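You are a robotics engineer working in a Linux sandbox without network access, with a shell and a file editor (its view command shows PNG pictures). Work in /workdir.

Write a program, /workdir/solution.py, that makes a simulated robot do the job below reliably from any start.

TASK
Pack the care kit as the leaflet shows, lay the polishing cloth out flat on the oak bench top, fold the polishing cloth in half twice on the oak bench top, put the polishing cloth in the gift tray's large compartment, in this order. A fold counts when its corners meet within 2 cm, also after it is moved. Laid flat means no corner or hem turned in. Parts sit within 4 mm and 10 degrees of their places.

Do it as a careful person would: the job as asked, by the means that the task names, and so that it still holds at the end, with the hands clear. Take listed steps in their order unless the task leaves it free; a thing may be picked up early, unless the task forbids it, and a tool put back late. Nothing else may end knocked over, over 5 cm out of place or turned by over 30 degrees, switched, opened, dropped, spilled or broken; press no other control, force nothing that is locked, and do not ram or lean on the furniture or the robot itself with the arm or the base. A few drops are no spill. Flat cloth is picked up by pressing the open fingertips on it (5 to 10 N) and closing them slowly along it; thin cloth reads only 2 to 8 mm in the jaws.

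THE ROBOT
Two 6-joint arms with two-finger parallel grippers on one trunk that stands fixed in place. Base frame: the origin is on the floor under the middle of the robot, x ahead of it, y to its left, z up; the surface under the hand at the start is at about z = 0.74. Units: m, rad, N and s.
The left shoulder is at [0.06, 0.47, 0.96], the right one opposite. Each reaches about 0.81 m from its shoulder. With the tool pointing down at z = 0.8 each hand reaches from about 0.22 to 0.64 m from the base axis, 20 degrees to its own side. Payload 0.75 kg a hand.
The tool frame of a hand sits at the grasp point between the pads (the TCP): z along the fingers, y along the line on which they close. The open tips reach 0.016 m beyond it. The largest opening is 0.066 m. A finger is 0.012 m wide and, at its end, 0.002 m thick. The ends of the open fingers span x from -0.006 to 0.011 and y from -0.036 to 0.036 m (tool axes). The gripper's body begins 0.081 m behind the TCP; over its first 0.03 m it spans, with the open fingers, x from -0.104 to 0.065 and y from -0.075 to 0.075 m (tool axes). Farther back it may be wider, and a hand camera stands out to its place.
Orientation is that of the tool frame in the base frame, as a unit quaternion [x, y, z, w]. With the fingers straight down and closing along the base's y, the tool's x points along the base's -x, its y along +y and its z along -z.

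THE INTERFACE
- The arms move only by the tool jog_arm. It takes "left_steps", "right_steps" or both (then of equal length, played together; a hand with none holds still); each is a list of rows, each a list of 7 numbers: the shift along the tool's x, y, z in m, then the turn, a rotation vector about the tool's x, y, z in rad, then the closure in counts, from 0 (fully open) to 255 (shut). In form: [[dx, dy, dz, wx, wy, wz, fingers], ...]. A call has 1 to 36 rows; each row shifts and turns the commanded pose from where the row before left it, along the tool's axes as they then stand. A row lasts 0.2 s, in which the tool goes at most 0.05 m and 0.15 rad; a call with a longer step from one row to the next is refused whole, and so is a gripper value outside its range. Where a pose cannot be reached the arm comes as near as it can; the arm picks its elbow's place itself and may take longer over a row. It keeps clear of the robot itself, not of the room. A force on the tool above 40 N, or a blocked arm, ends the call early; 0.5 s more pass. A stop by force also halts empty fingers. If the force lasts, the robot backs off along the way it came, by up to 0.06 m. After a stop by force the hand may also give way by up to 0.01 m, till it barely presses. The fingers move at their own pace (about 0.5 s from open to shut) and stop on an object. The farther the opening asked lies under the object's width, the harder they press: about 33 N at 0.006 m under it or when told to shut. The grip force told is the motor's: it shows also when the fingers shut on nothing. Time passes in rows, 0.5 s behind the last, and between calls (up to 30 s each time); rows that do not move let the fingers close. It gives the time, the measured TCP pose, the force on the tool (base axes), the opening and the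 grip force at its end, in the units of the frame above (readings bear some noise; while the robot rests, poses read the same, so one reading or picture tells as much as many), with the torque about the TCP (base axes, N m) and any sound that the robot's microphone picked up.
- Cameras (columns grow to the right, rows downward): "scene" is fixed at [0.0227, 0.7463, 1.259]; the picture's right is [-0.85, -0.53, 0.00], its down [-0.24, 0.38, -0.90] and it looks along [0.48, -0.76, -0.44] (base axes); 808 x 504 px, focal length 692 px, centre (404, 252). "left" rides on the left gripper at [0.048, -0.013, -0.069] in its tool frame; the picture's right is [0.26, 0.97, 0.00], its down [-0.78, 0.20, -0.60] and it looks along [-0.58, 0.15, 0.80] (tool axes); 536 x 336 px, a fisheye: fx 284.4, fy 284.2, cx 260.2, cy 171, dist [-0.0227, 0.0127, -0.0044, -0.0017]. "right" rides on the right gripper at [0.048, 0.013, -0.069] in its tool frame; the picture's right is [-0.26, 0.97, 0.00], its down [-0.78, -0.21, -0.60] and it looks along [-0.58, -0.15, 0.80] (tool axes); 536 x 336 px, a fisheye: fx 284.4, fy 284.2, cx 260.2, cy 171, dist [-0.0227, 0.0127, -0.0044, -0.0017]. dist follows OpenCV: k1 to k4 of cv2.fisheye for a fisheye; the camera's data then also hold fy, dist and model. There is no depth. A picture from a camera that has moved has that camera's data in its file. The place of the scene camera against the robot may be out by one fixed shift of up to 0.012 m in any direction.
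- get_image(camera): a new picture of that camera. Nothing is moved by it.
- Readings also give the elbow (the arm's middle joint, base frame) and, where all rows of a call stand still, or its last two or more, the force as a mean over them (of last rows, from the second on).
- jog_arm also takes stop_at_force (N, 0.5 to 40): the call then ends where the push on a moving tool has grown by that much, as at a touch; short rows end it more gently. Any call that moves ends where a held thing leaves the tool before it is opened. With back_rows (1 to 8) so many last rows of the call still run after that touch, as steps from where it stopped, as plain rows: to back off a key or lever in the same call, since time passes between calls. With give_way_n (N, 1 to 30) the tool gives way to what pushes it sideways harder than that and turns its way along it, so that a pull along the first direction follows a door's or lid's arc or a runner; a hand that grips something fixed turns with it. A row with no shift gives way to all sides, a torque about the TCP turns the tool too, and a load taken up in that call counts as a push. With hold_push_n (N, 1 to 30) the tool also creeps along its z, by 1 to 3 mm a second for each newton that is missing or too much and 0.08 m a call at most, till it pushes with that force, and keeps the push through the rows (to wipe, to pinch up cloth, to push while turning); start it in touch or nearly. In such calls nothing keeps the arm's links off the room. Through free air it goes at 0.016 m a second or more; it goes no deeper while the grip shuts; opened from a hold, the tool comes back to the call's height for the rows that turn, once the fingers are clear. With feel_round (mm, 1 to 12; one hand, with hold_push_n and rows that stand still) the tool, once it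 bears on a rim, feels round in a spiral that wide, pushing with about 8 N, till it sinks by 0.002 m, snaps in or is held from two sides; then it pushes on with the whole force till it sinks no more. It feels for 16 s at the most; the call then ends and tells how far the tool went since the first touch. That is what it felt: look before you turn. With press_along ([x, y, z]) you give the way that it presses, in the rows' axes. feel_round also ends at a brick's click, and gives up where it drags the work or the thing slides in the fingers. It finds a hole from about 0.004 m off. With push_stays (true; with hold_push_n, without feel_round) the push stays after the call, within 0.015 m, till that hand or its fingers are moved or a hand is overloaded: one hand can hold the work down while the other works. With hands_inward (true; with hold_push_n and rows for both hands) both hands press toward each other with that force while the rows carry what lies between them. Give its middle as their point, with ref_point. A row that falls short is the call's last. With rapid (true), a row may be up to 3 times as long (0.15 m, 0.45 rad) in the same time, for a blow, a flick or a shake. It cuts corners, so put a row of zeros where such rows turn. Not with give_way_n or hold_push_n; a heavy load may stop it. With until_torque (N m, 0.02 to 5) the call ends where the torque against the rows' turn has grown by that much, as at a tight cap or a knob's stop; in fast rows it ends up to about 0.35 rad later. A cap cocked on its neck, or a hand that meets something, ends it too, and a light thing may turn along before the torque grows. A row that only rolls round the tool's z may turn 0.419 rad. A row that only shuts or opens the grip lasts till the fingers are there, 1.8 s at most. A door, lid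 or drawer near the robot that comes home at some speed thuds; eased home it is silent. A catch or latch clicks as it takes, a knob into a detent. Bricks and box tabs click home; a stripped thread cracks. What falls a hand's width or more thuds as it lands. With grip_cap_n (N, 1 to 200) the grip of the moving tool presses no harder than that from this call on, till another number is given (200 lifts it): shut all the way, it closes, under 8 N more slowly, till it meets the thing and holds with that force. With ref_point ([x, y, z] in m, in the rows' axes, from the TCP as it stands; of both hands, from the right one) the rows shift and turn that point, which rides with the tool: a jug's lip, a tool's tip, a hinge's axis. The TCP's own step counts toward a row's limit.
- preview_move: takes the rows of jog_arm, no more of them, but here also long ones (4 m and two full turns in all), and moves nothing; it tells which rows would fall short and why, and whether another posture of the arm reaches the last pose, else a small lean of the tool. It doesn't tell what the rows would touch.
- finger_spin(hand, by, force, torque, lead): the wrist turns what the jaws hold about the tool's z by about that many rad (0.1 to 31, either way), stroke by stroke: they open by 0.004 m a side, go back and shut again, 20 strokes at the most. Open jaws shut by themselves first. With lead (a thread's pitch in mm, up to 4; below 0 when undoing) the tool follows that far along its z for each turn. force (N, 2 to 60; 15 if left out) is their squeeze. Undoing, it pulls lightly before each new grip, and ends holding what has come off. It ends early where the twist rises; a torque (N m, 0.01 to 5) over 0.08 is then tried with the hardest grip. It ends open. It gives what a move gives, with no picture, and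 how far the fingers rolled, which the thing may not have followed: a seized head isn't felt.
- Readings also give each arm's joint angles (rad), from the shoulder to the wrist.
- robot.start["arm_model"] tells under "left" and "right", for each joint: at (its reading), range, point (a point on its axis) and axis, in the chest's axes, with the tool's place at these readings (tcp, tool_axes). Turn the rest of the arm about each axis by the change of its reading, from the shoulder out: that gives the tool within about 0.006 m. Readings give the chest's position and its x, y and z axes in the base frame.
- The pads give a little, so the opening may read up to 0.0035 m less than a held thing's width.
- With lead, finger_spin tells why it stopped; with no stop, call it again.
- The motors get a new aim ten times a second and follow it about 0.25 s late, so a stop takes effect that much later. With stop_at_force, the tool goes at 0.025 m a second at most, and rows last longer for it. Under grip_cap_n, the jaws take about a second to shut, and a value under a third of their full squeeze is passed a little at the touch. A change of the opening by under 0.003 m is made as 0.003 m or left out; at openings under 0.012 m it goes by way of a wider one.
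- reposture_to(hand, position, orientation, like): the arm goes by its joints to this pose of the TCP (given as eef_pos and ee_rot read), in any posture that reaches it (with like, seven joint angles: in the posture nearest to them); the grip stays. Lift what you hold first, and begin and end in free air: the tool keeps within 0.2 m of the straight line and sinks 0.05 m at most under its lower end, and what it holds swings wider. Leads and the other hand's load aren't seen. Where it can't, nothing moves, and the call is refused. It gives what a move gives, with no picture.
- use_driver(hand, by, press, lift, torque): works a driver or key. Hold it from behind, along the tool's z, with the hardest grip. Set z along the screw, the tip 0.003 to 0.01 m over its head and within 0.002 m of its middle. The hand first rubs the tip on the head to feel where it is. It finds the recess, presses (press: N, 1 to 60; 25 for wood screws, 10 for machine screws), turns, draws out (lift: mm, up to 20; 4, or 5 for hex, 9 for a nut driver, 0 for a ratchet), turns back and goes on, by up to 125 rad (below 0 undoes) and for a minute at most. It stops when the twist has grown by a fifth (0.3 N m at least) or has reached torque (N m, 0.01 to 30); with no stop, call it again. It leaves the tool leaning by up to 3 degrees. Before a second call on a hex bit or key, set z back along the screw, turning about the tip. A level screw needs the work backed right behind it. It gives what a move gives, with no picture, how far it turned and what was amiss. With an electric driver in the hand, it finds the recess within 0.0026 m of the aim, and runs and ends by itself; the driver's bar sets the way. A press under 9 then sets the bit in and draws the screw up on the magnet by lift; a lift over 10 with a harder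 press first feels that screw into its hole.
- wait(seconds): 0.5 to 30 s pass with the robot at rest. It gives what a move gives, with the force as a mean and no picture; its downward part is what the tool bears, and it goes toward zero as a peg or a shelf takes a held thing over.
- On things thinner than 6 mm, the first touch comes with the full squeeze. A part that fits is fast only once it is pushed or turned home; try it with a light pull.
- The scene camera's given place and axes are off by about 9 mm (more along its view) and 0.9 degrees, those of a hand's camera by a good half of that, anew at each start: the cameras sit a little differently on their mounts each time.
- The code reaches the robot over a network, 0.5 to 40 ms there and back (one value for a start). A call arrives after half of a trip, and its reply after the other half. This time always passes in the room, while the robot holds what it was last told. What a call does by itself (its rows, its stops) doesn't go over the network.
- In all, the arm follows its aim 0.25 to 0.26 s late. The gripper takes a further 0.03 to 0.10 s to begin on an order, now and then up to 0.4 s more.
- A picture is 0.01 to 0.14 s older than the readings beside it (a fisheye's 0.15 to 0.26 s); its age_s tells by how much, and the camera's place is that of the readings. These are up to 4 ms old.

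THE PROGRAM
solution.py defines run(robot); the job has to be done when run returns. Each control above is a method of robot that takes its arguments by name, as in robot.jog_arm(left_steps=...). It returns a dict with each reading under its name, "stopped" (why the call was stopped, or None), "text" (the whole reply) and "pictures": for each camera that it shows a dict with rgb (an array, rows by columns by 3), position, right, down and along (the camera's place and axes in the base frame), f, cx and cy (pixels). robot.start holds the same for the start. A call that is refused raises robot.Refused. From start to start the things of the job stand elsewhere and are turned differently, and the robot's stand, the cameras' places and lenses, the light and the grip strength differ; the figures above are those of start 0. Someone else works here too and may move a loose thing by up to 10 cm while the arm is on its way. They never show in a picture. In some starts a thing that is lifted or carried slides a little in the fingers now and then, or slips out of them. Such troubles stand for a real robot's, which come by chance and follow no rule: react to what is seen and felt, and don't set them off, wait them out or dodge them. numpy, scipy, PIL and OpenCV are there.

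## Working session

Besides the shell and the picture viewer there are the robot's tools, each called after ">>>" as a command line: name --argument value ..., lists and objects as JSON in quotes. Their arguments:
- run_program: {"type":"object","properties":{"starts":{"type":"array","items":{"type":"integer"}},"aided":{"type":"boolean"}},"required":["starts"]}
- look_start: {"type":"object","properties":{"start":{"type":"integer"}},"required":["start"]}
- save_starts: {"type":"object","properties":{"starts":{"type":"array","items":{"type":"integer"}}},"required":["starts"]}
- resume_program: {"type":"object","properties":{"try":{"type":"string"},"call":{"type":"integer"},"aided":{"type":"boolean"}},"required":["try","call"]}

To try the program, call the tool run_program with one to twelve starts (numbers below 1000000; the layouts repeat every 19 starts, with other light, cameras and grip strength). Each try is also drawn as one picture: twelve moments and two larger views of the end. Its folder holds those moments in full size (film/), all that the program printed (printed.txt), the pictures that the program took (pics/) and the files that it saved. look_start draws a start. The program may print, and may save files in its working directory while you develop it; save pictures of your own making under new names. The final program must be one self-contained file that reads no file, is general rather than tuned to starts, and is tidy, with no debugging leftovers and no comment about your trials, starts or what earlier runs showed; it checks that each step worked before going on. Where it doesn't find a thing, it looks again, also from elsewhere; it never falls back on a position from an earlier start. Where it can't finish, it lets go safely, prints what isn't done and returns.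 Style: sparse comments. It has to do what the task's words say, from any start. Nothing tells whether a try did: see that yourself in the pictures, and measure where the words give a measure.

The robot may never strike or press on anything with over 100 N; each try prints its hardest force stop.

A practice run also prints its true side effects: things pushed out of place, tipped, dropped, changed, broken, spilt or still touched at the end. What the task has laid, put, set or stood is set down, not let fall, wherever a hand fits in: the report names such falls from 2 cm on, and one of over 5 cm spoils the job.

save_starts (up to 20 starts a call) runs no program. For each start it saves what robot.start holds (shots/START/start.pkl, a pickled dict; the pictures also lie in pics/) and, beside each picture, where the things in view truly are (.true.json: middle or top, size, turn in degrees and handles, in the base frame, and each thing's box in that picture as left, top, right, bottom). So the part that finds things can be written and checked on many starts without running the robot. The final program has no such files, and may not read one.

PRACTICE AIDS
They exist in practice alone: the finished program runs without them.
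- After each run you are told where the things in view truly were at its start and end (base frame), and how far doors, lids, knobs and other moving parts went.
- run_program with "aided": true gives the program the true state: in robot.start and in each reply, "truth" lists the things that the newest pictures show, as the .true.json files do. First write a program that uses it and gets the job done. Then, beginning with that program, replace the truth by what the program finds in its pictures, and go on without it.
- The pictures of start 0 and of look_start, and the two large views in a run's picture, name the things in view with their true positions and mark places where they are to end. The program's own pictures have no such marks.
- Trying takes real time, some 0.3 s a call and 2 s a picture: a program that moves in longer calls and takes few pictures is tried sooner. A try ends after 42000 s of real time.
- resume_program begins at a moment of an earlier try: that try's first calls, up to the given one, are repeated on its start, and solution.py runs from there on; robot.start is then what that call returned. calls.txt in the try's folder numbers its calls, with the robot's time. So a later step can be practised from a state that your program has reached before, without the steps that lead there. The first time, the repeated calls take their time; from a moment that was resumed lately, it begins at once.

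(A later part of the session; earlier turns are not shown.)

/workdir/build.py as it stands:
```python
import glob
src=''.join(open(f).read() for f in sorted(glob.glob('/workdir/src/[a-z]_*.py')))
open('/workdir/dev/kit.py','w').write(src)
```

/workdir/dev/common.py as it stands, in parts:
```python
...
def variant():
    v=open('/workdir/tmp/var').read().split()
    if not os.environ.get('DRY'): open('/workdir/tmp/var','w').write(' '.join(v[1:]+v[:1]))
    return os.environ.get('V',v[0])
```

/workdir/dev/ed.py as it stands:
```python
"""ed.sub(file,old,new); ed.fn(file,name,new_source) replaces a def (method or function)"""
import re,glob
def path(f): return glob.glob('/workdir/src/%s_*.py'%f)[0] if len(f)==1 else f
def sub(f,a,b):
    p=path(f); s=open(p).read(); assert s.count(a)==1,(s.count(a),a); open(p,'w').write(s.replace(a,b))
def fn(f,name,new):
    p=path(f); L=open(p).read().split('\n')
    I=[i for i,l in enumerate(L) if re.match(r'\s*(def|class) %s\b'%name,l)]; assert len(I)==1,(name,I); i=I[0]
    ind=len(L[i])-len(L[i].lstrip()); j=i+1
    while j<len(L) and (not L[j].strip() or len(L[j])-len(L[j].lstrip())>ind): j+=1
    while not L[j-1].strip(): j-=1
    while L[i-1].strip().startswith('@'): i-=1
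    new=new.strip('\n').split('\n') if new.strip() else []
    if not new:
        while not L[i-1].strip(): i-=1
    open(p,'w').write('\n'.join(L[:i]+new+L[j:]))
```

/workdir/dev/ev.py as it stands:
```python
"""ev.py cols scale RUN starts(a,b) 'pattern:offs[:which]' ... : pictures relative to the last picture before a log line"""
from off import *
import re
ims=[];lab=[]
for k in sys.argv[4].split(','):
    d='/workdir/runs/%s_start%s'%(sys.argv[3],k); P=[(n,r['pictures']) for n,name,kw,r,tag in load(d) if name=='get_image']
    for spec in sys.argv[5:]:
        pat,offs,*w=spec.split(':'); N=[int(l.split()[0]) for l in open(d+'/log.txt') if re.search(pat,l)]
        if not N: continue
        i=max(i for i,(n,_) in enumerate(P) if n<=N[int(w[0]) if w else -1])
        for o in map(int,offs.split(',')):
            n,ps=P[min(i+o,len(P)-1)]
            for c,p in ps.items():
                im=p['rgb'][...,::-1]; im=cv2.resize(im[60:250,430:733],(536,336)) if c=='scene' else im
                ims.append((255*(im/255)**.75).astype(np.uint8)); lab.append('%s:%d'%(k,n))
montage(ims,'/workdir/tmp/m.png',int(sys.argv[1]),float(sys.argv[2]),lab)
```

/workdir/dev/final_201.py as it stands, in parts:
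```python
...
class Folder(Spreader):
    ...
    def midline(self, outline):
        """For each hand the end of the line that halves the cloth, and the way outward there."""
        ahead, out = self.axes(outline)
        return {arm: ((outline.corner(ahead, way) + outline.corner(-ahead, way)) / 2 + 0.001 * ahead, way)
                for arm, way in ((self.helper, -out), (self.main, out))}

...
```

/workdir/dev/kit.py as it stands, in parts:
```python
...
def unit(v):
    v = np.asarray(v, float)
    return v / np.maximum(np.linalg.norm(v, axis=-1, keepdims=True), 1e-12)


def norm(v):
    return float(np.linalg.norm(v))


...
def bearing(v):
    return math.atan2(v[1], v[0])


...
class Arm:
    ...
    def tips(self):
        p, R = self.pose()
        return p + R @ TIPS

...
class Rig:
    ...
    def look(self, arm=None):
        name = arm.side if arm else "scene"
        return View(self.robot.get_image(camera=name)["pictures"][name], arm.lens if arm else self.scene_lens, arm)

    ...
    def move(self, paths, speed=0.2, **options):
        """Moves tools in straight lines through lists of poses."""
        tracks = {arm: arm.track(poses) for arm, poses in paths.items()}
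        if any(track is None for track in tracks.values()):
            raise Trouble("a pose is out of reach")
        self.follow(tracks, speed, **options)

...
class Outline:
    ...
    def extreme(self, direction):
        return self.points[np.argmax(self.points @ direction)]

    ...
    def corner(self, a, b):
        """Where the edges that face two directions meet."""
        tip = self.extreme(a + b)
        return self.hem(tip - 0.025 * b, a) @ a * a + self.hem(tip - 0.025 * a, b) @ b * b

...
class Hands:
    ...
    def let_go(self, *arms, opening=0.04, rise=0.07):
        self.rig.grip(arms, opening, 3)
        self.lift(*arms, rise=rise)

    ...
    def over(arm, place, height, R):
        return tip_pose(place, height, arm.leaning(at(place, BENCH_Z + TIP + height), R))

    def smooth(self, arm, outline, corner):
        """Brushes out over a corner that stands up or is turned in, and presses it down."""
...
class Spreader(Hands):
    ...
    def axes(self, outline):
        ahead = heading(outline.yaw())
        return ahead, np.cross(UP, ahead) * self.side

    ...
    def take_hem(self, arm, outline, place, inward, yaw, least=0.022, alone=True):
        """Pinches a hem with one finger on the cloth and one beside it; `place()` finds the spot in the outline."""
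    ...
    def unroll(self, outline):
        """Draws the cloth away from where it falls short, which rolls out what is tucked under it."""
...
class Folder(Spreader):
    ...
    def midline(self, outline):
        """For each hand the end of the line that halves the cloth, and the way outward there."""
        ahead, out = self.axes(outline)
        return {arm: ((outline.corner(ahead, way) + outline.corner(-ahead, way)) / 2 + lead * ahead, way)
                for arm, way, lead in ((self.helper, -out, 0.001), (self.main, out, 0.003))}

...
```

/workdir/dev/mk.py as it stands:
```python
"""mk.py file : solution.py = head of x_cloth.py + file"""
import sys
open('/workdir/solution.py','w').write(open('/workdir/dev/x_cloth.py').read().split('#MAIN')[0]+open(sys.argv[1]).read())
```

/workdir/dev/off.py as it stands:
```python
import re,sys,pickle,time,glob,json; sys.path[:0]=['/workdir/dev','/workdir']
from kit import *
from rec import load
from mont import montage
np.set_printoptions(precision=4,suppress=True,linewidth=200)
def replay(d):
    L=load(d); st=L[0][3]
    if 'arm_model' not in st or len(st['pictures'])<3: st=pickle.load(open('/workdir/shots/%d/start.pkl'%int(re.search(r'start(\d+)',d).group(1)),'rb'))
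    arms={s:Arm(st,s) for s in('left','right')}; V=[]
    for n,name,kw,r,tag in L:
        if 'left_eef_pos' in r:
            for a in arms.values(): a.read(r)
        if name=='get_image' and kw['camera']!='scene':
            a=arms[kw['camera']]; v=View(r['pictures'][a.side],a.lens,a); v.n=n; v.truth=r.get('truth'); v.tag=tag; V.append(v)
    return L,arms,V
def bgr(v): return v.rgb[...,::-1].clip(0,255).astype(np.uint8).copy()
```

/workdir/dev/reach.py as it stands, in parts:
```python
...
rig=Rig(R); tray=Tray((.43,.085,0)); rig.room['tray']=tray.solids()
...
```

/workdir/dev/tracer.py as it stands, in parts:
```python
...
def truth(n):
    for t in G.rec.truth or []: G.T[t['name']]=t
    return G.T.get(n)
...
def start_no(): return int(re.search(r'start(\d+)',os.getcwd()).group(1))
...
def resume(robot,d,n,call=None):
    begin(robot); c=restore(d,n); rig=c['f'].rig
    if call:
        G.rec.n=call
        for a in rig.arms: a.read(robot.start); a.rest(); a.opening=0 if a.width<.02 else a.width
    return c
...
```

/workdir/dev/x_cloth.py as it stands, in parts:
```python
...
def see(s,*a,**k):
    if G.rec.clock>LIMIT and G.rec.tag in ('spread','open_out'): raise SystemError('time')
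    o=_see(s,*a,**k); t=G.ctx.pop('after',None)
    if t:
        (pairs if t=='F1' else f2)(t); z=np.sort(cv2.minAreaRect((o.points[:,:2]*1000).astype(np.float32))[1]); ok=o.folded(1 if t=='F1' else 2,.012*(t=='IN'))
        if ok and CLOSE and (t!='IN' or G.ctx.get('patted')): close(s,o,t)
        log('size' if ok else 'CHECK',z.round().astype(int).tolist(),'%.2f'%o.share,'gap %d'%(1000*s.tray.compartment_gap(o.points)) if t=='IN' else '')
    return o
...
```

View /workdir/tmp/m.png

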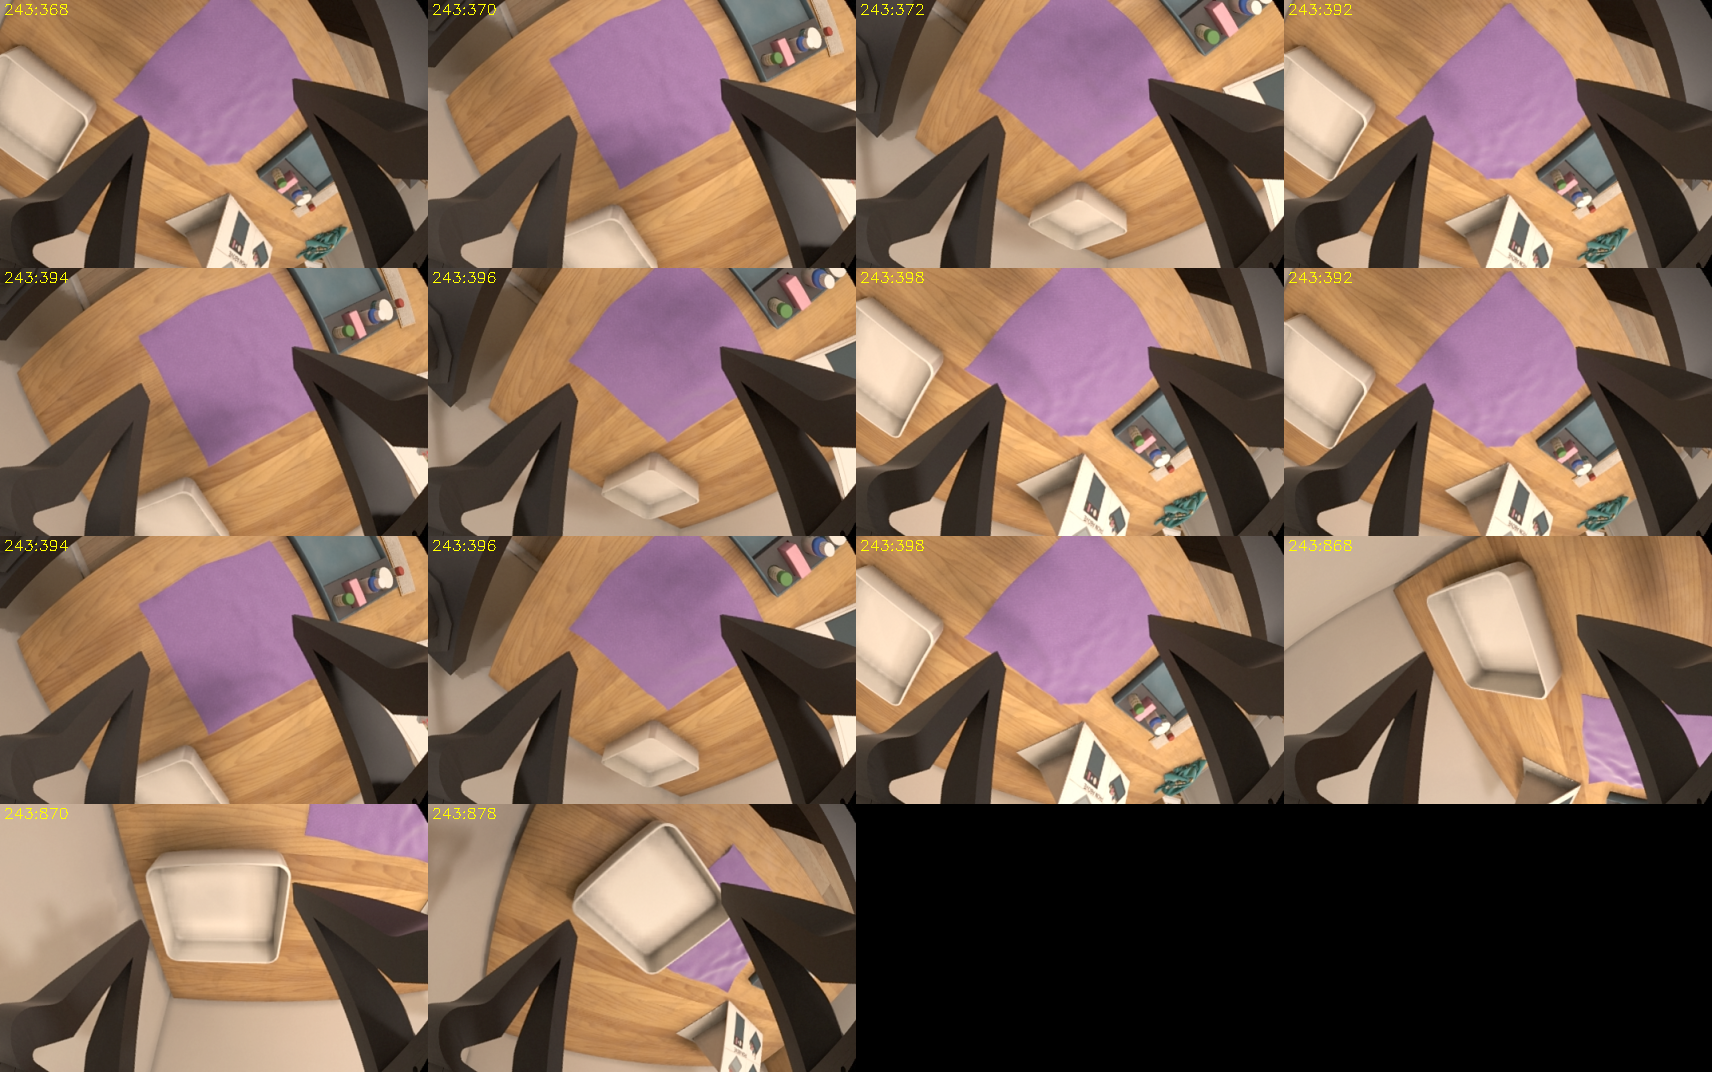

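```bash
cd /workdir/dev; grep -n "draw_out@\|take_hem@\|lay@" ../runs/202_start243/log.txt | head -8 | cut -c1-170; python3 ev.py 3 1.05 202 243 'see@352:-2,-1,0' 'see@430:-1' 'see@492:-1' 'see@530:-1' 'see@652:-2,-1,0'; cat x_t.py | head -40; cat x_sw.py | head -40
```

```text
78: 286  468    draw_out@261  [445, -511] -0 w65.9/65.9 [[414,-211,1],[421,-117,1],[393,-323,1],[489,-315,1]] 0.33
89: 340  567     take_hem@332 left  w2.0/65.8 [[416,-109,1],[512,-132,2],[325,-73,10],[303,-188,1]] 0.33
91: 348  582     take_hem@340 right  w2.0/2.0 [[415,-109,1],[511,-132,2],[321,-19,32],[328,-177,34]] 0.37
94: 366  623     lay@348   w13.7/11.8 [[609,-364,1],[566,-127,2],[330,-89,1],[334,-356,10]] 0.99
98: 381  645     take_hem@374 right  w13.7/1.8 [[618,-355,1],[559,-117,1],[341,-81,1],[339,-351,10]] 0.95
102: 396  672     take_hem@396 RAISED Trouble('the hand has no room at the cloth')
106: 402  683     take_hem@402 RAISED Trouble('the hand has no room at the cloth')
117: 444  771     take_hem@436 left  w2.7/65.9 [[404,-329,1],[344,-258,43],[318,-146,31],[398,-288,13]] 0.36
def e(f):
    f.rig.look(f.main); c=np.array(truth('polishing cloth')['own_corners'])+G.off-[0,0,.74]
    log('LEN edges',[int(277-1000*norm((c[i]-c[(i+1)%4])[:2])) for i in range(4)],mm(c[:,2]),mm(c[0]))
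@guarded
def run(robot):
    V=variant(); f=resume(robot,'%s_start%d'%(V[0],start_no()),V[1])['f']; f=getattr(f,'folder',f); G.ctx['f']=f; rig=f.rig
    for st in V[2:]:
        o=f.see(); A,O=f.axes(o); exec(st,dict(globals(),**locals())); e(f)
def brush(s,o,a,b,h=.002):
    arm=s.main; corner=o.corner(a,b); way=unit(a+b); start,end=corner-.05*way,corner+.005*way
    R=s.stance(arm,[start,end],[bearing(way)+k*math.pi/2 for k in (1,3)],0.006,0.4)
    s.hover(arm,start,R,.006); s.rig.move({arm:[tip_pose(start,.018,R)]},.08,trust=1)
    s.rig.move({arm:[tip_pose(start+t*(end-start),z,R) for t,z in ((.1,.007),(.4,h),(1,h))]},.03,trust=0); pic('right'); s.lift(arm)
def splay(s,o,a,b,roll=.03,inset=.048):
    arm=s.main; corner=o.corner(a,b); way=unit(a+b); start=corner-inset*way
    R=rot(np.cross(-way,UP)*roll)@s.stance(arm,[start,corner],[bearing(way)+k*math.pi/2 for k in (1,-1)],0.06,0.2)
    s.hover(arm,start,R,.014); s.touch(arm,start+.007*way,R,.014); p=arm.aim()[0]
    s.press(arm,[((p+way*(w-.014)/2,R),w) for w in [.014]*4+list(np.linspace(.014,.058,12))],3); pic('right'); s.lift(arm)
def pluck(s,o,a,b,inset=.049):
    arm=s.main; corner=o.corner(a,b)
    s.take_hem(arm,o,lambda:corner-inset*b,-a,wrap(2*bearing(a)+math.pi-.01)/2 if abs(a[1])>.7 else bearing(a*np.sign(a[0]))+s.side*math.pi/2)
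    for pose in [s.over(arm,arm.tips(),h,arm.aim()[1]) for h in (.06,.012)]: s.rig.move({arm:[pose]},.1,still=2)
    s.let_go(arm,opening=.025); s.smooth(arm,o,corner)
import inspect as _i,textwrap
def patch(name,*pairs):
    src=textwrap.dedent(re.search(r'\n    def %s\(.*?\n(?=\n    def |\n\n)'%name,open(kit.__file__).read(),re.S).group(0))
    for a,b in zip(pairs[::2],pairs[1::2]): assert a in src,a; src=src.replace(a,b)
    ns={}; exec(src,kit.__dict__,ns); setattr(Folder,name,ns[name]); trace(Folder,name)
class Replay:
    """serves recorded replies up to the resumed call, then the robot"""
    def __init__(s,robot,L): s.r,s.L,s.start,s.Refused=robot,L,robot.start,robot.Refused
    def __getattr__(s,name):
        def call(**kw):
            if s.L: x=s.L.pop(0); assert x[1]==name,(x[0],x[1],name); return x[3]
            return getattr(s.r,name)(**kw)
        return call
@guarded
def run(robot):
    V=variant(); d='%s_start%d'%(V[0],start_no()); T=open('/workdir/runs/%s/log.txt'%d).read().split('\n')
    N=[int(l.split()[0]) for l in T if 'take_end@' in l][0]
    n=max(k for k in (int(re.search(r'state(\d+)',p).group(1)) for p in glob.glob('/workdir/runs/%s/state*.pkl'%d)) if k<N)
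    cache='/workdir/tmp/rep_%s.pkl'%d
    if not os.path.exists(cache):
        from rec import load
        pickle.dump([x for x in load('/workdir/runs/'+d) if n<x[0]<=N],open(cache,'wb'))
    f=resume(Replay(robot,pickle.load(open(cache,'rb'))),d,n)['f']; f=getattr(f,'folder',f); G.ctx['f']=f
    for st in V[1:]: exec(st,globals(),locals())
    f.second_fold(f.see(.25),0.01); G.ctx['after']='F2'; o=f.see(.25); a,out=f.axes(o)
    log('LEN',*[mm((o.hem(o.centre+s*out,a)-o.hem(o.centre+s*out,-a))@a) for s in (.05,-.05)]); f.pat(o)
def steps(f):
    mv=f.rig.move
    def move(paths,*a,**k):
        if len(paths)<2: return mv(paths,*a,**k)
        for i in range(len(paths[f.main])):
            mv({x:p[i:i+1] for x,p in paths.items()},*a,**k); t=G.rec.tag; G.rec.tag='step'; pic('right','left','scene'); G.rec.tag=t
    f.rig.move=move; import tracer; tracer.save=lambda:0
def arc(*P,more=()):
    P=[(-x/1000,z/1000) for x,z in P]
    patch('second_fold','0.145, 0.113','%g,%g'%P[0],'0.113, 0.08,','%g,%g,'%P[1],'0.08, 0.055','%g,%g'%P[2],'0.048, 0.042','%g,%g'%P[3],'0.03, 0.034','%g,%g'%P[4],'0.023, 0.017','%g,%g'%P[5],*more)
def fine(f,n=2):
    mv=f.rig.move
    def move(paths,*a,**k):
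        if len(paths)<2: return mv(paths,*a,**k)
```

View /workdir/tmp/m.png

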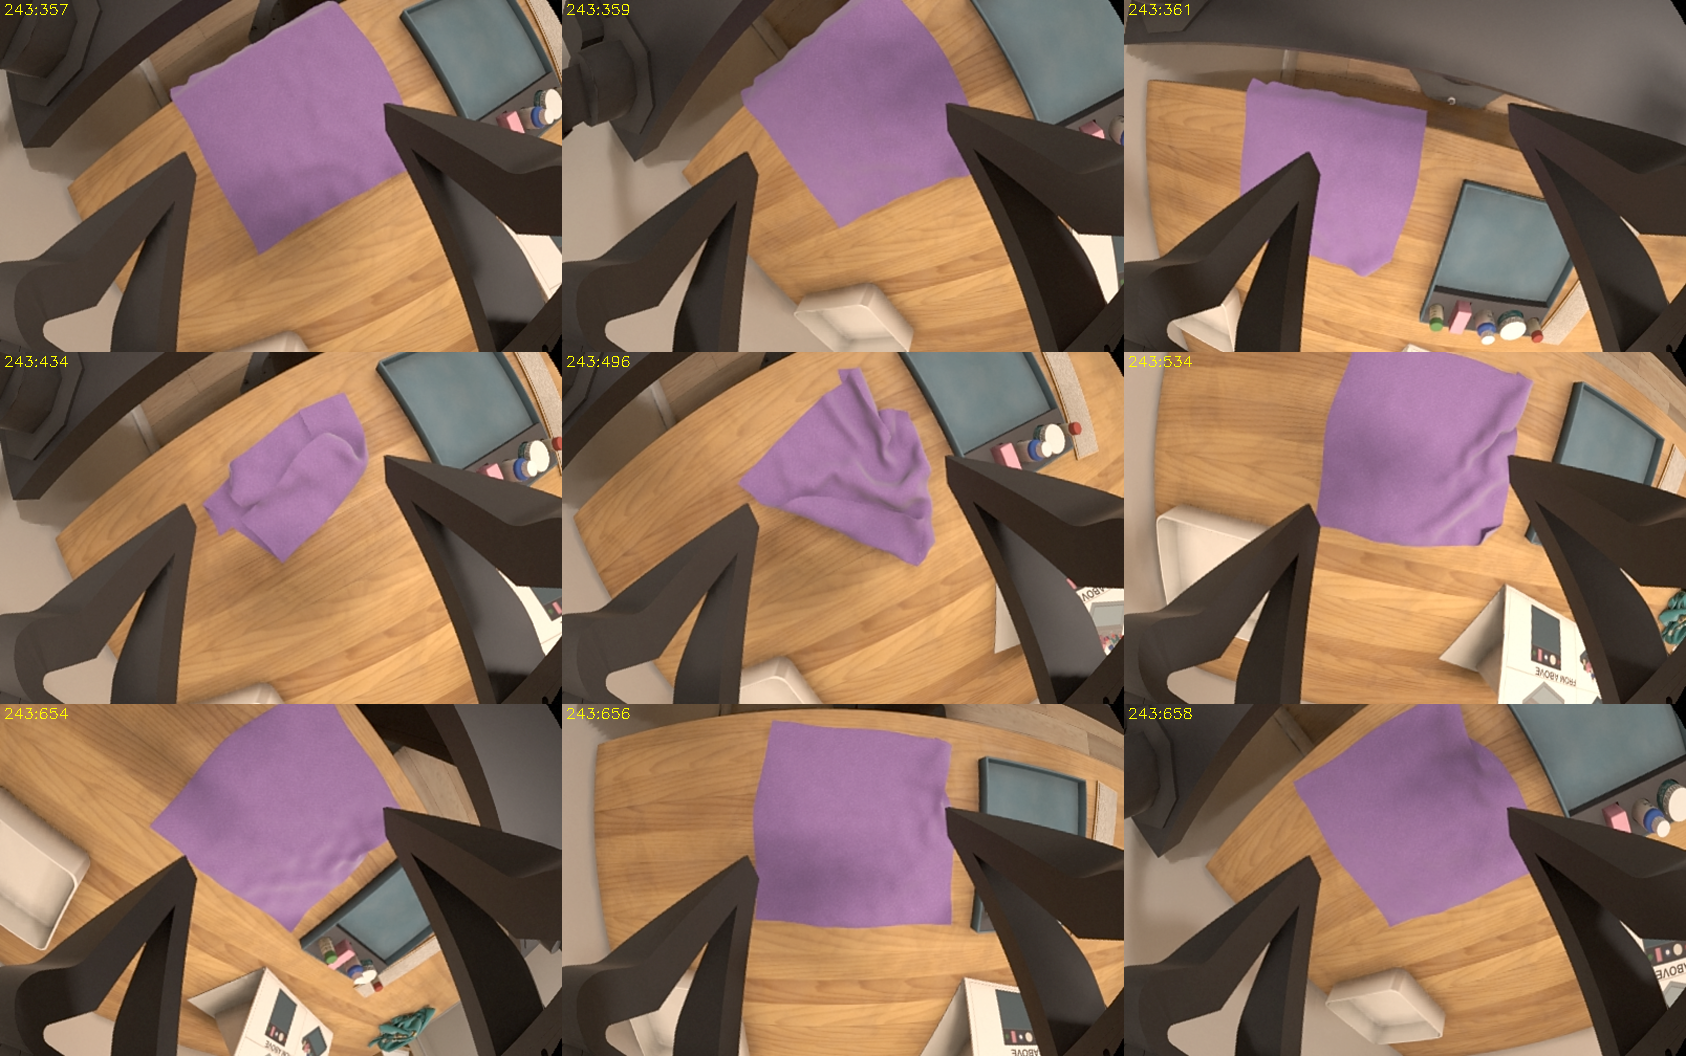

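```bash
cd /workdir/dev; python3 - <<'EOF'
from ed import *
sub('m','''        return {arm: ((outline.corner(ahead, way) + outline.corner(-ahead, way)) / 2 + lead * ahead, way)
                for arm, way, lead in ((self.helper, -out, 0.001), (self.main, out, 0.003))}''','''        return {arm: ((outline.corner(ahead, way) + outline.corner(-ahead, way)) / 2 + 0.001 * ahead, way)
                for arm, way in ((self.helper, -out), (self.main, out))}''')
EOF
python3 ../build.py; grep -n "def variant" -A8 tracer.py; cat ../tmp/v; ls ../runs/202_start243/state*
```

```text
[('187',149,'splay(f,o,-A,O)','brush(f,o,-A,O)','pluck(f,o,O,-A)','0')
]
../runs/202_start243/state107.pkl
../runs/202_start243/state147.pkl
../runs/202_start243/state180.pkl
../runs/202_start243/state213.pkl
../runs/202_start243/state255.pkl
../runs/202_start243/state286.pkl
../runs/202_start243/state304.pkl
../runs/202_start243/state315.pkl
../runs/202_start243/state326.pkl
../runs/202_start243/state352.pkl
../runs/202_start243/state366.pkl
../runs/202_start243/state390.pkl
../runs/202_start243/state396.pkl
../runs/202_start243/state40.pkl
../runs/202_start243/state402.pkl
../runs/202_start243/state419.pkl
../runs/202_start243/state430.pkl
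../runs/202_start243/state456.pkl
../runs/202_start243/state470.pkl
../runs/202_start243/state481.pkl
../runs/202_start243/state492.pkl
../runs/202_start243/state518.pkl
../runs/202_start243/state530.pkl
../runs/202_start243/state541.pkl
../runs/202_start243/state552.pkl
../runs/202_start243/state578.pkl
../runs/202_start243/state58.pkl
../runs/202_start243/state604.pkl
../runs/202_start243/state615.pkl
../runs/202_start243/state626.pkl
../runs/202_start243/state652.pkl
../runs/202_start243/state677.pkl
../runs/202_start243/state689.pkl
../runs/202_start243/state711.pkl
../runs/202_start243/state740.pkl
../runs/202_start243/state751.pkl
../runs/202_start243/state762.pkl
../runs/202_start243/state783.pkl
../runs/202_start243/state808.pkl
../runs/202_start243/state822.pkl
../runs/202_start243/state844.pkl
```

```bash
cd /workdir/dev; grep -n "def variant" -A6 *.py | head; cat > x_t.py <<'EOF'
def e(f):
    f.rig.look(f.main); c=np.array(truth('polishing cloth')['own_corners'])+G.off-[0,0,.74]
    log('LEN edges',[int(277-1000*norm((c[i]-c[(i+1)%4])[:2])) for i in range(4)],mm(c))
@guarded
def run(robot):
    V=variant(); f=resume(robot,'%s_start%d'%(V[0],start_no()),V[1])['f']; f=getattr(f,'folder',f); G.ctx['f']=f; rig=f.rig
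    for st in V[2:]:
        o=f.see(); A,O=f.axes(o); log('LEN miss',[round(1000*(o.corner(A,b)-o.extreme(A+b))@unit(A+b)) for b in (-O,O)],st); exec(st,dict(globals(),**locals())); e(f)
def pluck(s,o,a,b,inset=.049,high=.06,back=0,smooth=True):
    arm=s.main; corner=o.corner(a,b)
    s.take_hem(arm,o,lambda:corner-inset*b,-a,bearing(a)+s.side*math.pi/2); p=arm.tips()
    for pose in [s.over(arm,p+k*a,h,arm.aim()[1]) for k,h in ((-back,high),(0,.012))]: s.rig.move({arm:[pose]},.1,still=2); e(s); pic('scene')
    s.let_go(arm,opening=.025)
    if smooth: s.smooth(arm,o,corner)
EOF
python3 mk.py x_t.py; cat > ../tmp/v <<'EOF'
[('202',366,'pluck(f,o,A,-O,.07,.09,.02)','0'),
('202',366,'f.unroll(o)','0'),
('202',366,'pluck(f,o,A,-O,.049,.09,.02)','0'),
]
EOF
echo 0 > ../tmp/n
```

```text
common.py:18:def variant():
common.py-19-    v=open('/workdir/tmp/var').read().split()
common.py-20-    if not os.environ.get('DRY'): open('/workdir/tmp/var','w').write(' '.join(v[1:]+v[:1]))
common.py-21-    return os.environ.get('V',v[0])
--
common_old.py:129:def variant():
common_old.py-130-    v=open('/workdir/tmp/var').read().split()
common_old.py-131-    if not os.environ.get('DRY'): open('/workdir/tmp/var','w').write(' '.join(v[1:]+v[:1]))
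common_old.py-132-    return os.environ.get('V',v[0])
common_old.py-133-def blend(R0,R1,f): return R0@rot(rotvec(R0.T@R1)*f)
```

>>> resume_program --try "202_start243" --call 366 --aided true

```text
start 243: the program ran to its end; ended at 675 s after 36 calls; force stops 0; side effects: care basket was pushed out of place; picture: runs/203_start243/film.png
truly, at the start (base frame, m): silver dip jar middle [0.51, 0.313, 0.769], turned 91.0 degrees; gem wash bottle middle [0.389, 0.298, 0.786], turned 175.0 degrees; rouge stick middle [0.514, 0.249, 0.78], turned 118.0 degrees; polish stick middle [0.433, 0.285, 0.78], turned -125.0 degrees; buffing block middle [0.267, 0.323, 0.751], turned -74.0 degrees; polishing cloth middle [0.49, -0.396, 0.759], its own corners [[0.601, -0.333, 0.781], [0.424, -0.295, 0.745], [0.375, -0.447, 0.745], [0.555, -0.476, 0.747]], 40% lying open; oak bench top top [0.645, 0.085, 0.74], turned -90.0 degrees; gift tray's large compartment top [0.396, 0.085, 0.745], turned -90.0 degrees; small basket middle [0.487, -0.394, 0.77], turned -108.0 degrees; gift tray middle [0.43, 0.085, 0.753], turned -90.0 degrees; teal t-shirt middle [0.627, 0.63, 0.766], its own corners (two of the hem, then the upper outer ends) [[0.604, 0.685, 0.746], [0.651, 0.66, 0.742], [0.593, 0.621, 0.741], [0.773, 0.632, 0.747]], the middle of its top edge [0.665, 0.591, 0.742], 20% lying open
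truly, at the end (base frame, m): silver dip jar middle [0.518, 0.13, 0.769], turned -51.0 degrees; gem wash bottle middle [0.518, 0.08, 0.783], turned -144.0 degrees; rouge stick middle [0.518, 0.176, 0.777], turned 84.0 degrees; polish stick middle [0.518, -0.004, 0.777], turned -13.0 degrees; buffing block middle [0.518, 0.036, 0.768], turned 90.0 degrees; polishing cloth middle [0.493, -0.202, 0.742], its own corners [[0.633, -0.344, 0.741], [0.602, -0.108, 0.742], [0.357, -0.068, 0.741], [0.358, -0.336, 0.75]], 99% lying open; oak bench top top [0.645, 0.085, 0.74], turned -90.0 degrees; gift tray's large compartment top [0.394, 0.086, 0.745], turned -90.0 degrees; care goods board middle [0.442, 0.274, 0.744], turned -98.0 degrees; gift tray middle [0.428, 0.086, 0.753], turned -90.0 degrees
```

>>> resume_program --try "202_start243" --call 366 --aided true

```text
start 243: the program ran to its end; ended at 683 s after 32 calls; force stops 0; side effects: care basket was pushed out of place; picture: runs/204_start243/film.png
truly, at the start (base frame, m): silver dip jar middle [0.51, 0.313, 0.769], turned 91.0 degrees; gem wash bottle middle [0.389, 0.298, 0.786], turned 175.0 degrees; rouge stick middle [0.514, 0.249, 0.78], turned 118.0 degrees; polish stick middle [0.433, 0.285, 0.78], turned -125.0 degrees; buffing block middle [0.267, 0.323, 0.751], turned -74.0 degrees; polishing cloth middle [0.49, -0.396, 0.759], its own corners [[0.601, -0.333, 0.781], [0.424, -0.295, 0.745], [0.375, -0.447, 0.745], [0.555, -0.476, 0.747]], 40% lying open; oak bench top top [0.645, 0.085, 0.74], turned -90.0 degrees; gift tray's large compartment top [0.396, 0.085, 0.745], turned -90.0 degrees; small basket middle [0.487, -0.394, 0.77], turned -108.0 degrees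; gift tray middle [0.43, 0.085, 0.753], turned -90.0 degrees; teal t-shirt middle [0.627, 0.63, 0.766], its own corners (two of the hem, then the upper outer ends) [[0.604, 0.685, 0.746], [0.651, 0.66, 0.742], [0.593, 0.621, 0.741], [0.773, 0.632, 0.747]], the middle of its top edge [0.665, 0.591, 0.742], 20% lying open
truly, at the end (base frame, m): silver dip jar middle [0.518, 0.13, 0.769], turned -51.0 degrees; gem wash bottle middle [0.518, 0.08, 0.783], turned -144.0 degrees; rouge stick middle [0.518, 0.176, 0.777], turned 84.0 degrees; polish stick middle [0.518, -0.004, 0.777], turned -13.0 degrees; buffing block middle [0.518, 0.036, 0.768], turned 90.0 degrees; polishing cloth middle [0.41, -0.199, 0.742], its own corners [[0.548, -0.343, 0.741], [0.515, -0.113, 0.743], [0.277, -0.062, 0.741], [0.274, -0.332, 0.75]], 98% lying open; oak bench top top [0.645, 0.085, 0.74], turned -90.0 degrees; gift tray's large compartment top [0.394, 0.086, 0.745], turned -90.0 degrees; care goods board middle [0.442, 0.274, 0.744], turned -98.0 degrees; gift tray middle [0.428, 0.086, 0.753], turned -90.0 degrees
```

>>> resume_program --try "202_start243" --call 366 --aided true

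```text
start 243: the program ran to its end; ended at 675 s after 36 calls; force stops 0; side effects: care basket was pushed out of place; picture: runs/205_start243/film.png
truly, at the start (base frame, m): silver dip jar middle [0.51, 0.313, 0.769], turned 91.0 degrees; gem wash bottle middle [0.389, 0.298, 0.786], turned 175.0 degrees; rouge stick middle [0.514, 0.249, 0.78], turned 118.0 degrees; polish stick middle [0.433, 0.285, 0.78], turned -125.0 degrees; buffing block middle [0.267, 0.323, 0.751], turned -74.0 degrees; polishing cloth middle [0.49, -0.396, 0.759], its own corners [[0.601, -0.333, 0.781], [0.424, -0.295, 0.745], [0.375, -0.447, 0.745], [0.555, -0.476, 0.747]], 40% lying open; oak bench top top [0.645, 0.085, 0.74], turned -90.0 degrees; gift tray's large compartment top [0.396, 0.085, 0.745], turned -90.0 degrees; small basket middle [0.487, -0.394, 0.77], turned -108.0 degrees; gift tray middle [0.43, 0.085, 0.753], turned -90.0 degrees; teal t-shirt middle [0.627, 0.63, 0.766], its own corners (two of the hem, then the upper outer ends) [[0.604, 0.685, 0.746], [0.651, 0.66, 0.742], [0.593, 0.621, 0.741], [0.773, 0.632, 0.747]], the middle of its top edge [0.665, 0.591, 0.742], 20% lying open
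truly, at the end (base frame, m): silver dip jar middle [0.518, 0.13, 0.769], turned -51.0 degrees; gem wash bottle middle [0.518, 0.08, 0.783], turned -144.0 degrees; rouge stick middle [0.518, 0.176, 0.777], turned 84.0 degrees; polish stick middle [0.518, -0.004, 0.777], turned -13.0 degrees; buffing block middle [0.518, 0.036, 0.768], turned 90.0 degrees; polishing cloth middle [0.496, -0.198, 0.742], its own corners [[0.629, -0.347, 0.741], [0.606, -0.109, 0.741], [0.367, -0.058, 0.741], [0.355, -0.327, 0.75]], 99% lying open; oak bench top top [0.645, 0.085, 0.74], turned -90.0 degrees; gift tray's large compartment top [0.394, 0.086, 0.745], turned -90.0 degrees; care goods board middle [0.442, 0.274, 0.744], turned -98.0 degrees; gift tray middle [0.428, 0.086, 0.753], turned -90.0 degrees
```

```bash
cd /workdir/dev; grep -h "LEN\|EXC\|RAISED" ../runs/20[345]_*/log.txt | cut -c1-170
```

```text
 374  634  LEN miss [21, -1] pluck(f,o,A,-O,.07,.09,.02)
 383  648  LEN edges [62, 41, 7, 0] [[621, -344, 3], [571, -135, 41], [341, -83, 1], [344, -352, 10]]
 386  651  LEN edges [50, 25, 7, -1] [[622, -348, 1], [589, -124, 1], [341, -83, 1], [344, -352, 10]]
 395  666  LEN edges [38, 28, 8, 1] [[633, -344, 1], [602, -108, 2], [357, -68, 1], [358, -336, 10]]
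 401  675  LEN miss [28, -1] 0
 402  675  LEN edges [38, 28, 8, 1] [[633, -344, 1], [602, -108, 2], [357, -68, 1], [358, -336, 10]]
 374  634  LEN miss [25, -1] f.unroll(o)
 391  674  LEN edges [44, 33, 6, 2] [[548, -343, 1], [515, -113, 3], [277, -62, 1], [274, -332, 10]]
 397  683  LEN miss [15, -1] 0
 398  683  LEN edges [44, 33, 6, 2] [[548, -343, 1], [515, -113, 3], [277, -62, 1], [274, -332, 10]]
 374  634  LEN miss [19, -2] pluck(f,o,A,-O,.049,.09,.02)
 383  648  LEN edges [55, 43, 5, -2] [[619, -346, 4], [572, -130, 40], [344, -80, 1], [340, -351, 9]]
 386  650  LEN edges [52, 28, 3, 0] [[619, -351, 1], [590, -128, 1], [347, -77, 1], [342, -350, 10]]
 395  665  LEN edges [37, 32, 7, 2] [[629, -347, 1], [606, -109, 1], [367, -58, 1], [355, -327, 10]]
 401  674  LEN miss [13, -1] 0
 402  674  LEN edges [37, 32, 7, 2] [[629, -347, 1], [606, -109, 1], [367, -58, 1], [355, -327, 10]]
```

```bash
cd /workdir/dev; cat >> x_t.py <<'EOF'
def pl2(s,o,a,b,inset=.049,marks=((0,.08),(0,.055),(.05,.012)),smooth=True):
    arm=s.main; corner=o.corner(a,b); way=unit(a+b)
    s.take_hem(arm,o,lambda:corner-inset*b,-a,bearing(a)+s.side*math.pi/2); p=arm.tips()
    for pose in [s.over(arm,p-k*way,h,arm.aim()[1]) for k,h in marks]: s.rig.move({arm:[pose]},.1,still=2); e(s); pic('scene')
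    s.let_go(arm,opening=.025); e(s)
    if smooth: s.smooth(arm,o,corner)
EOF
python3 mk.py x_t.py; cat > ../tmp/v <<'EOF'
[('202',366,'pl2(f,o,A,-O,smooth=False)','f.tow(o,f.home)','0'),
('202',366,'pl2(f,o,A,-O,.06,((-.02,.09),(-.01,.06),(.04,.04),(.075,.012)),smooth=False)','f.tow(o,f.home)','0'),
]
EOF
echo 0 > ../tmp/n
```

```text
(no output)
```

>>> resume_program --try "202_start243" --call 366 --aided true

```text
start 243: the program ran to its end; ended at 687 s after 49 calls; force stops 0; side effects: care basket was pushed out of place; picture: runs/206_start243/film.png
truly, at the start (base frame, m): silver dip jar middle [0.51, 0.313, 0.769], turned 91.0 degrees; gem wash bottle middle [0.389, 0.298, 0.786], turned 175.0 degrees; rouge stick middle [0.514, 0.249, 0.78], turned 118.0 degrees; polish stick middle [0.433, 0.285, 0.78], turned -125.0 degrees; buffing block middle [0.267, 0.323, 0.751], turned -74.0 degrees; polishing cloth middle [0.49, -0.396, 0.759], its own corners [[0.601, -0.333, 0.781], [0.424, -0.295, 0.745], [0.375, -0.447, 0.745], [0.555, -0.476, 0.747]], 40% lying open; oak bench top top [0.645, 0.085, 0.74], turned -90.0 degrees; gift tray's large compartment top [0.396, 0.085, 0.745], turned -90.0 degrees; small basket middle [0.487, -0.394, 0.77], turned -108.0 degrees; gift tray middle [0.43, 0.085, 0.753], turned -90.0 degrees; teal t-shirt middle [0.627, 0.63, 0.766], its own corners (two of the hem, then the upper outer ends) [[0.604, 0.685, 0.746], [0.651, 0.66, 0.742], [0.593, 0.621, 0.741], [0.773, 0.632, 0.747]], the middle of its top edge [0.665, 0.591, 0.742], 20% lying open
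truly, at the end (base frame, m): silver dip jar middle [0.518, 0.13, 0.769], turned -51.0 degrees; gem wash bottle middle [0.518, 0.08, 0.783], turned -144.0 degrees; rouge stick middle [0.518, 0.176, 0.777], turned 84.0 degrees; polish stick middle [0.518, -0.004, 0.777], turned -13.0 degrees; buffing block middle [0.518, 0.036, 0.768], turned 90.0 degrees; polishing cloth middle [0.412, -0.192, 0.742], its own corners [[0.552, -0.334, 0.741], [0.538, -0.13, 0.741], [0.286, -0.048, 0.741], [0.275, -0.319, 0.749]], 93% lying open; oak bench top top [0.645, 0.085, 0.74], turned -90.0 degrees; gift tray's large compartment top [0.394, 0.086, 0.745], turned -90.0 degrees; care goods board middle [0.442, 0.274, 0.744], turned -98.0 degrees; gift tray middle [0.428, 0.086, 0.753], turned -90.0 degrees
```

>>> resume_program --try "202_start243" --call 366 --aided true

```text
start 243: the program ran to its end; ended at 687 s after 50 calls; force stops 0; side effects: care basket was pushed out of place; picture: runs/207_start243/film.png
truly, at the start (base frame, m): silver dip jar middle [0.51, 0.313, 0.769], turned 91.0 degrees; gem wash bottle middle [0.389, 0.298, 0.786], turned 175.0 degrees; rouge stick middle [0.514, 0.249, 0.78], turned 118.0 degrees; polish stick middle [0.433, 0.285, 0.78], turned -125.0 degrees; buffing block middle [0.267, 0.323, 0.751], turned -74.0 degrees; polishing cloth middle [0.49, -0.396, 0.759], its own corners [[0.601, -0.333, 0.781], [0.424, -0.295, 0.745], [0.375, -0.447, 0.745], [0.555, -0.476, 0.747]], 40% lying open; oak bench top top [0.645, 0.085, 0.74], turned -90.0 degrees; gift tray's large compartment top [0.396, 0.085, 0.745], turned -90.0 degrees; small basket middle [0.487, -0.394, 0.77], turned -108.0 degrees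; gift tray middle [0.43, 0.085, 0.753], turned -90.0 degrees; teal t-shirt middle [0.627, 0.63, 0.766], its own corners (two of the hem, then the upper outer ends) [[0.604, 0.685, 0.746], [0.651, 0.66, 0.742], [0.593, 0.621, 0.741], [0.773, 0.632, 0.747]], the middle of its top edge [0.665, 0.591, 0.742], 20% lying open
truly, at the end (base frame, m): silver dip jar middle [0.518, 0.13, 0.769], turned -51.0 degrees; gem wash bottle middle [0.518, 0.08, 0.783], turned -144.0 degrees; rouge stick middle [0.518, 0.176, 0.777], turned 84.0 degrees; polish stick middle [0.518, -0.004, 0.777], turned -13.0 degrees; buffing block middle [0.518, 0.036, 0.768], turned 90.0 degrees; polishing cloth middle [0.418, -0.187, 0.744], its own corners [[0.569, -0.315, 0.741], [0.49, -0.157, 0.749], [0.298, -0.041, 0.741], [0.29, -0.313, 0.749]], 80% lying open; oak bench top top [0.645, 0.085, 0.74], turned -90.0 degrees; gift tray's large compartment top [0.394, 0.086, 0.745], turned -90.0 degrees; care goods board middle [0.442, 0.274, 0.744], turned -98.0 degrees; gift tray middle [0.428, 0.086, 0.753], turned -90.0 degrees
```

```bash
cd /workdir/dev; grep -h "LEN\|EXC\|RAISED" ../runs/20[67]_*/log.txt | cut -c1-170; python3 ev.py 4 .8 207 243 'take_hem@:1,2,3,4,5,6,7,8,9,10,11,12'
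```

```text
 374  634  LEN miss [20, 0] pl2(f,o,A,-O,smooth=False)
 383  648  LEN edges [23, 16, 4, 0] [[621, -351, 2], [606, -98, 53], [346, -76, 1], [344, -348, 10]]
 386  649  LEN edges [22, 15, 4, 0] [[623, -349, 1], [610, -95, 50], [349, -74, 1], [346, -346, 10]]
 389  651  LEN edges [73, 29, 4, 0] [[623, -349, 1], [585, -149, 6], [349, -74, 1], [346, -346, 10]]
 393  654  LEN edges [80, 18, 4, 0] [[623, -349, 1], [595, -155, 1], [349, -74, 1], [346, -346, 10]]
 394  654  LEN edges [80, 18, 4, 0] [[623, -349, 1], [595, -155, 1], [349, -74, 1], [346, -346, 10]]
 402  669  LEN miss [26, -1] f.tow(o,f.home)
 408  679  LEN edges [72, 11, 5, 0] [[552, -334, 1], [538, -130, 1], [286, -48, 1], [275, -319, 9]]
 414  687  LEN miss [6, 1] 0
 415  687  LEN edges [72, 11, 5, 0] [[552, -334, 1], [538, -130, 1], [286, -48, 1], [275, -319, 9]]
 374  634  LEN miss [18, 0] pl2(f,o,A,-O,.06,((-.02,.09),(-.01,.06),(.04,.04),(.075,.012)),smooth=False)
 383  648  LEN edges [70, 36, 4, 0] [[639, -323, 1], [598, -121, 29], [364, -65, 1], [362, -337, 10]]
 386  649  LEN edges [78, 37, 4, 0] [[640, -322, 1], [597, -128, 16], [366, -64, 1], [363, -336, 10]]
 389  651  LEN edges [103, 52, 4, -1] [[641, -323, 1], [565, -167, 9], [366, -64, 1], [363, -336, 10]]
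 392  653  LEN edges [108, 55, 4, -1] [[640, -325, 6], [555, -180, 9], [366, -64, 1], [362, -336, 9]]
 396  656  LEN edges [106, 53, 4, -2] [[641, -327, 1], [558, -178, 9], [366, -64, 1], [362, -336, 9]]
 397  656  LEN edges [106, 53, 4, -2] [[641, -327, 1], [558, -178, 9], [366, -64, 1], [362, -336, 9]]
 403  668  LEN miss [17, -2] f.tow(o,f.home)
 409  679  LEN edges [100, 52, 4, -2] [[569, -315, 1], [490, -157, 9], [298, -41, 1], [290, -313, 9]]
 415  687  LEN miss [13, -1] 0
 416  687  LEN edges [100, 52, 4, -2] [[569, -315, 1], [490, -157, 9], [298, -41, 1], [290, -313, 9]]
```

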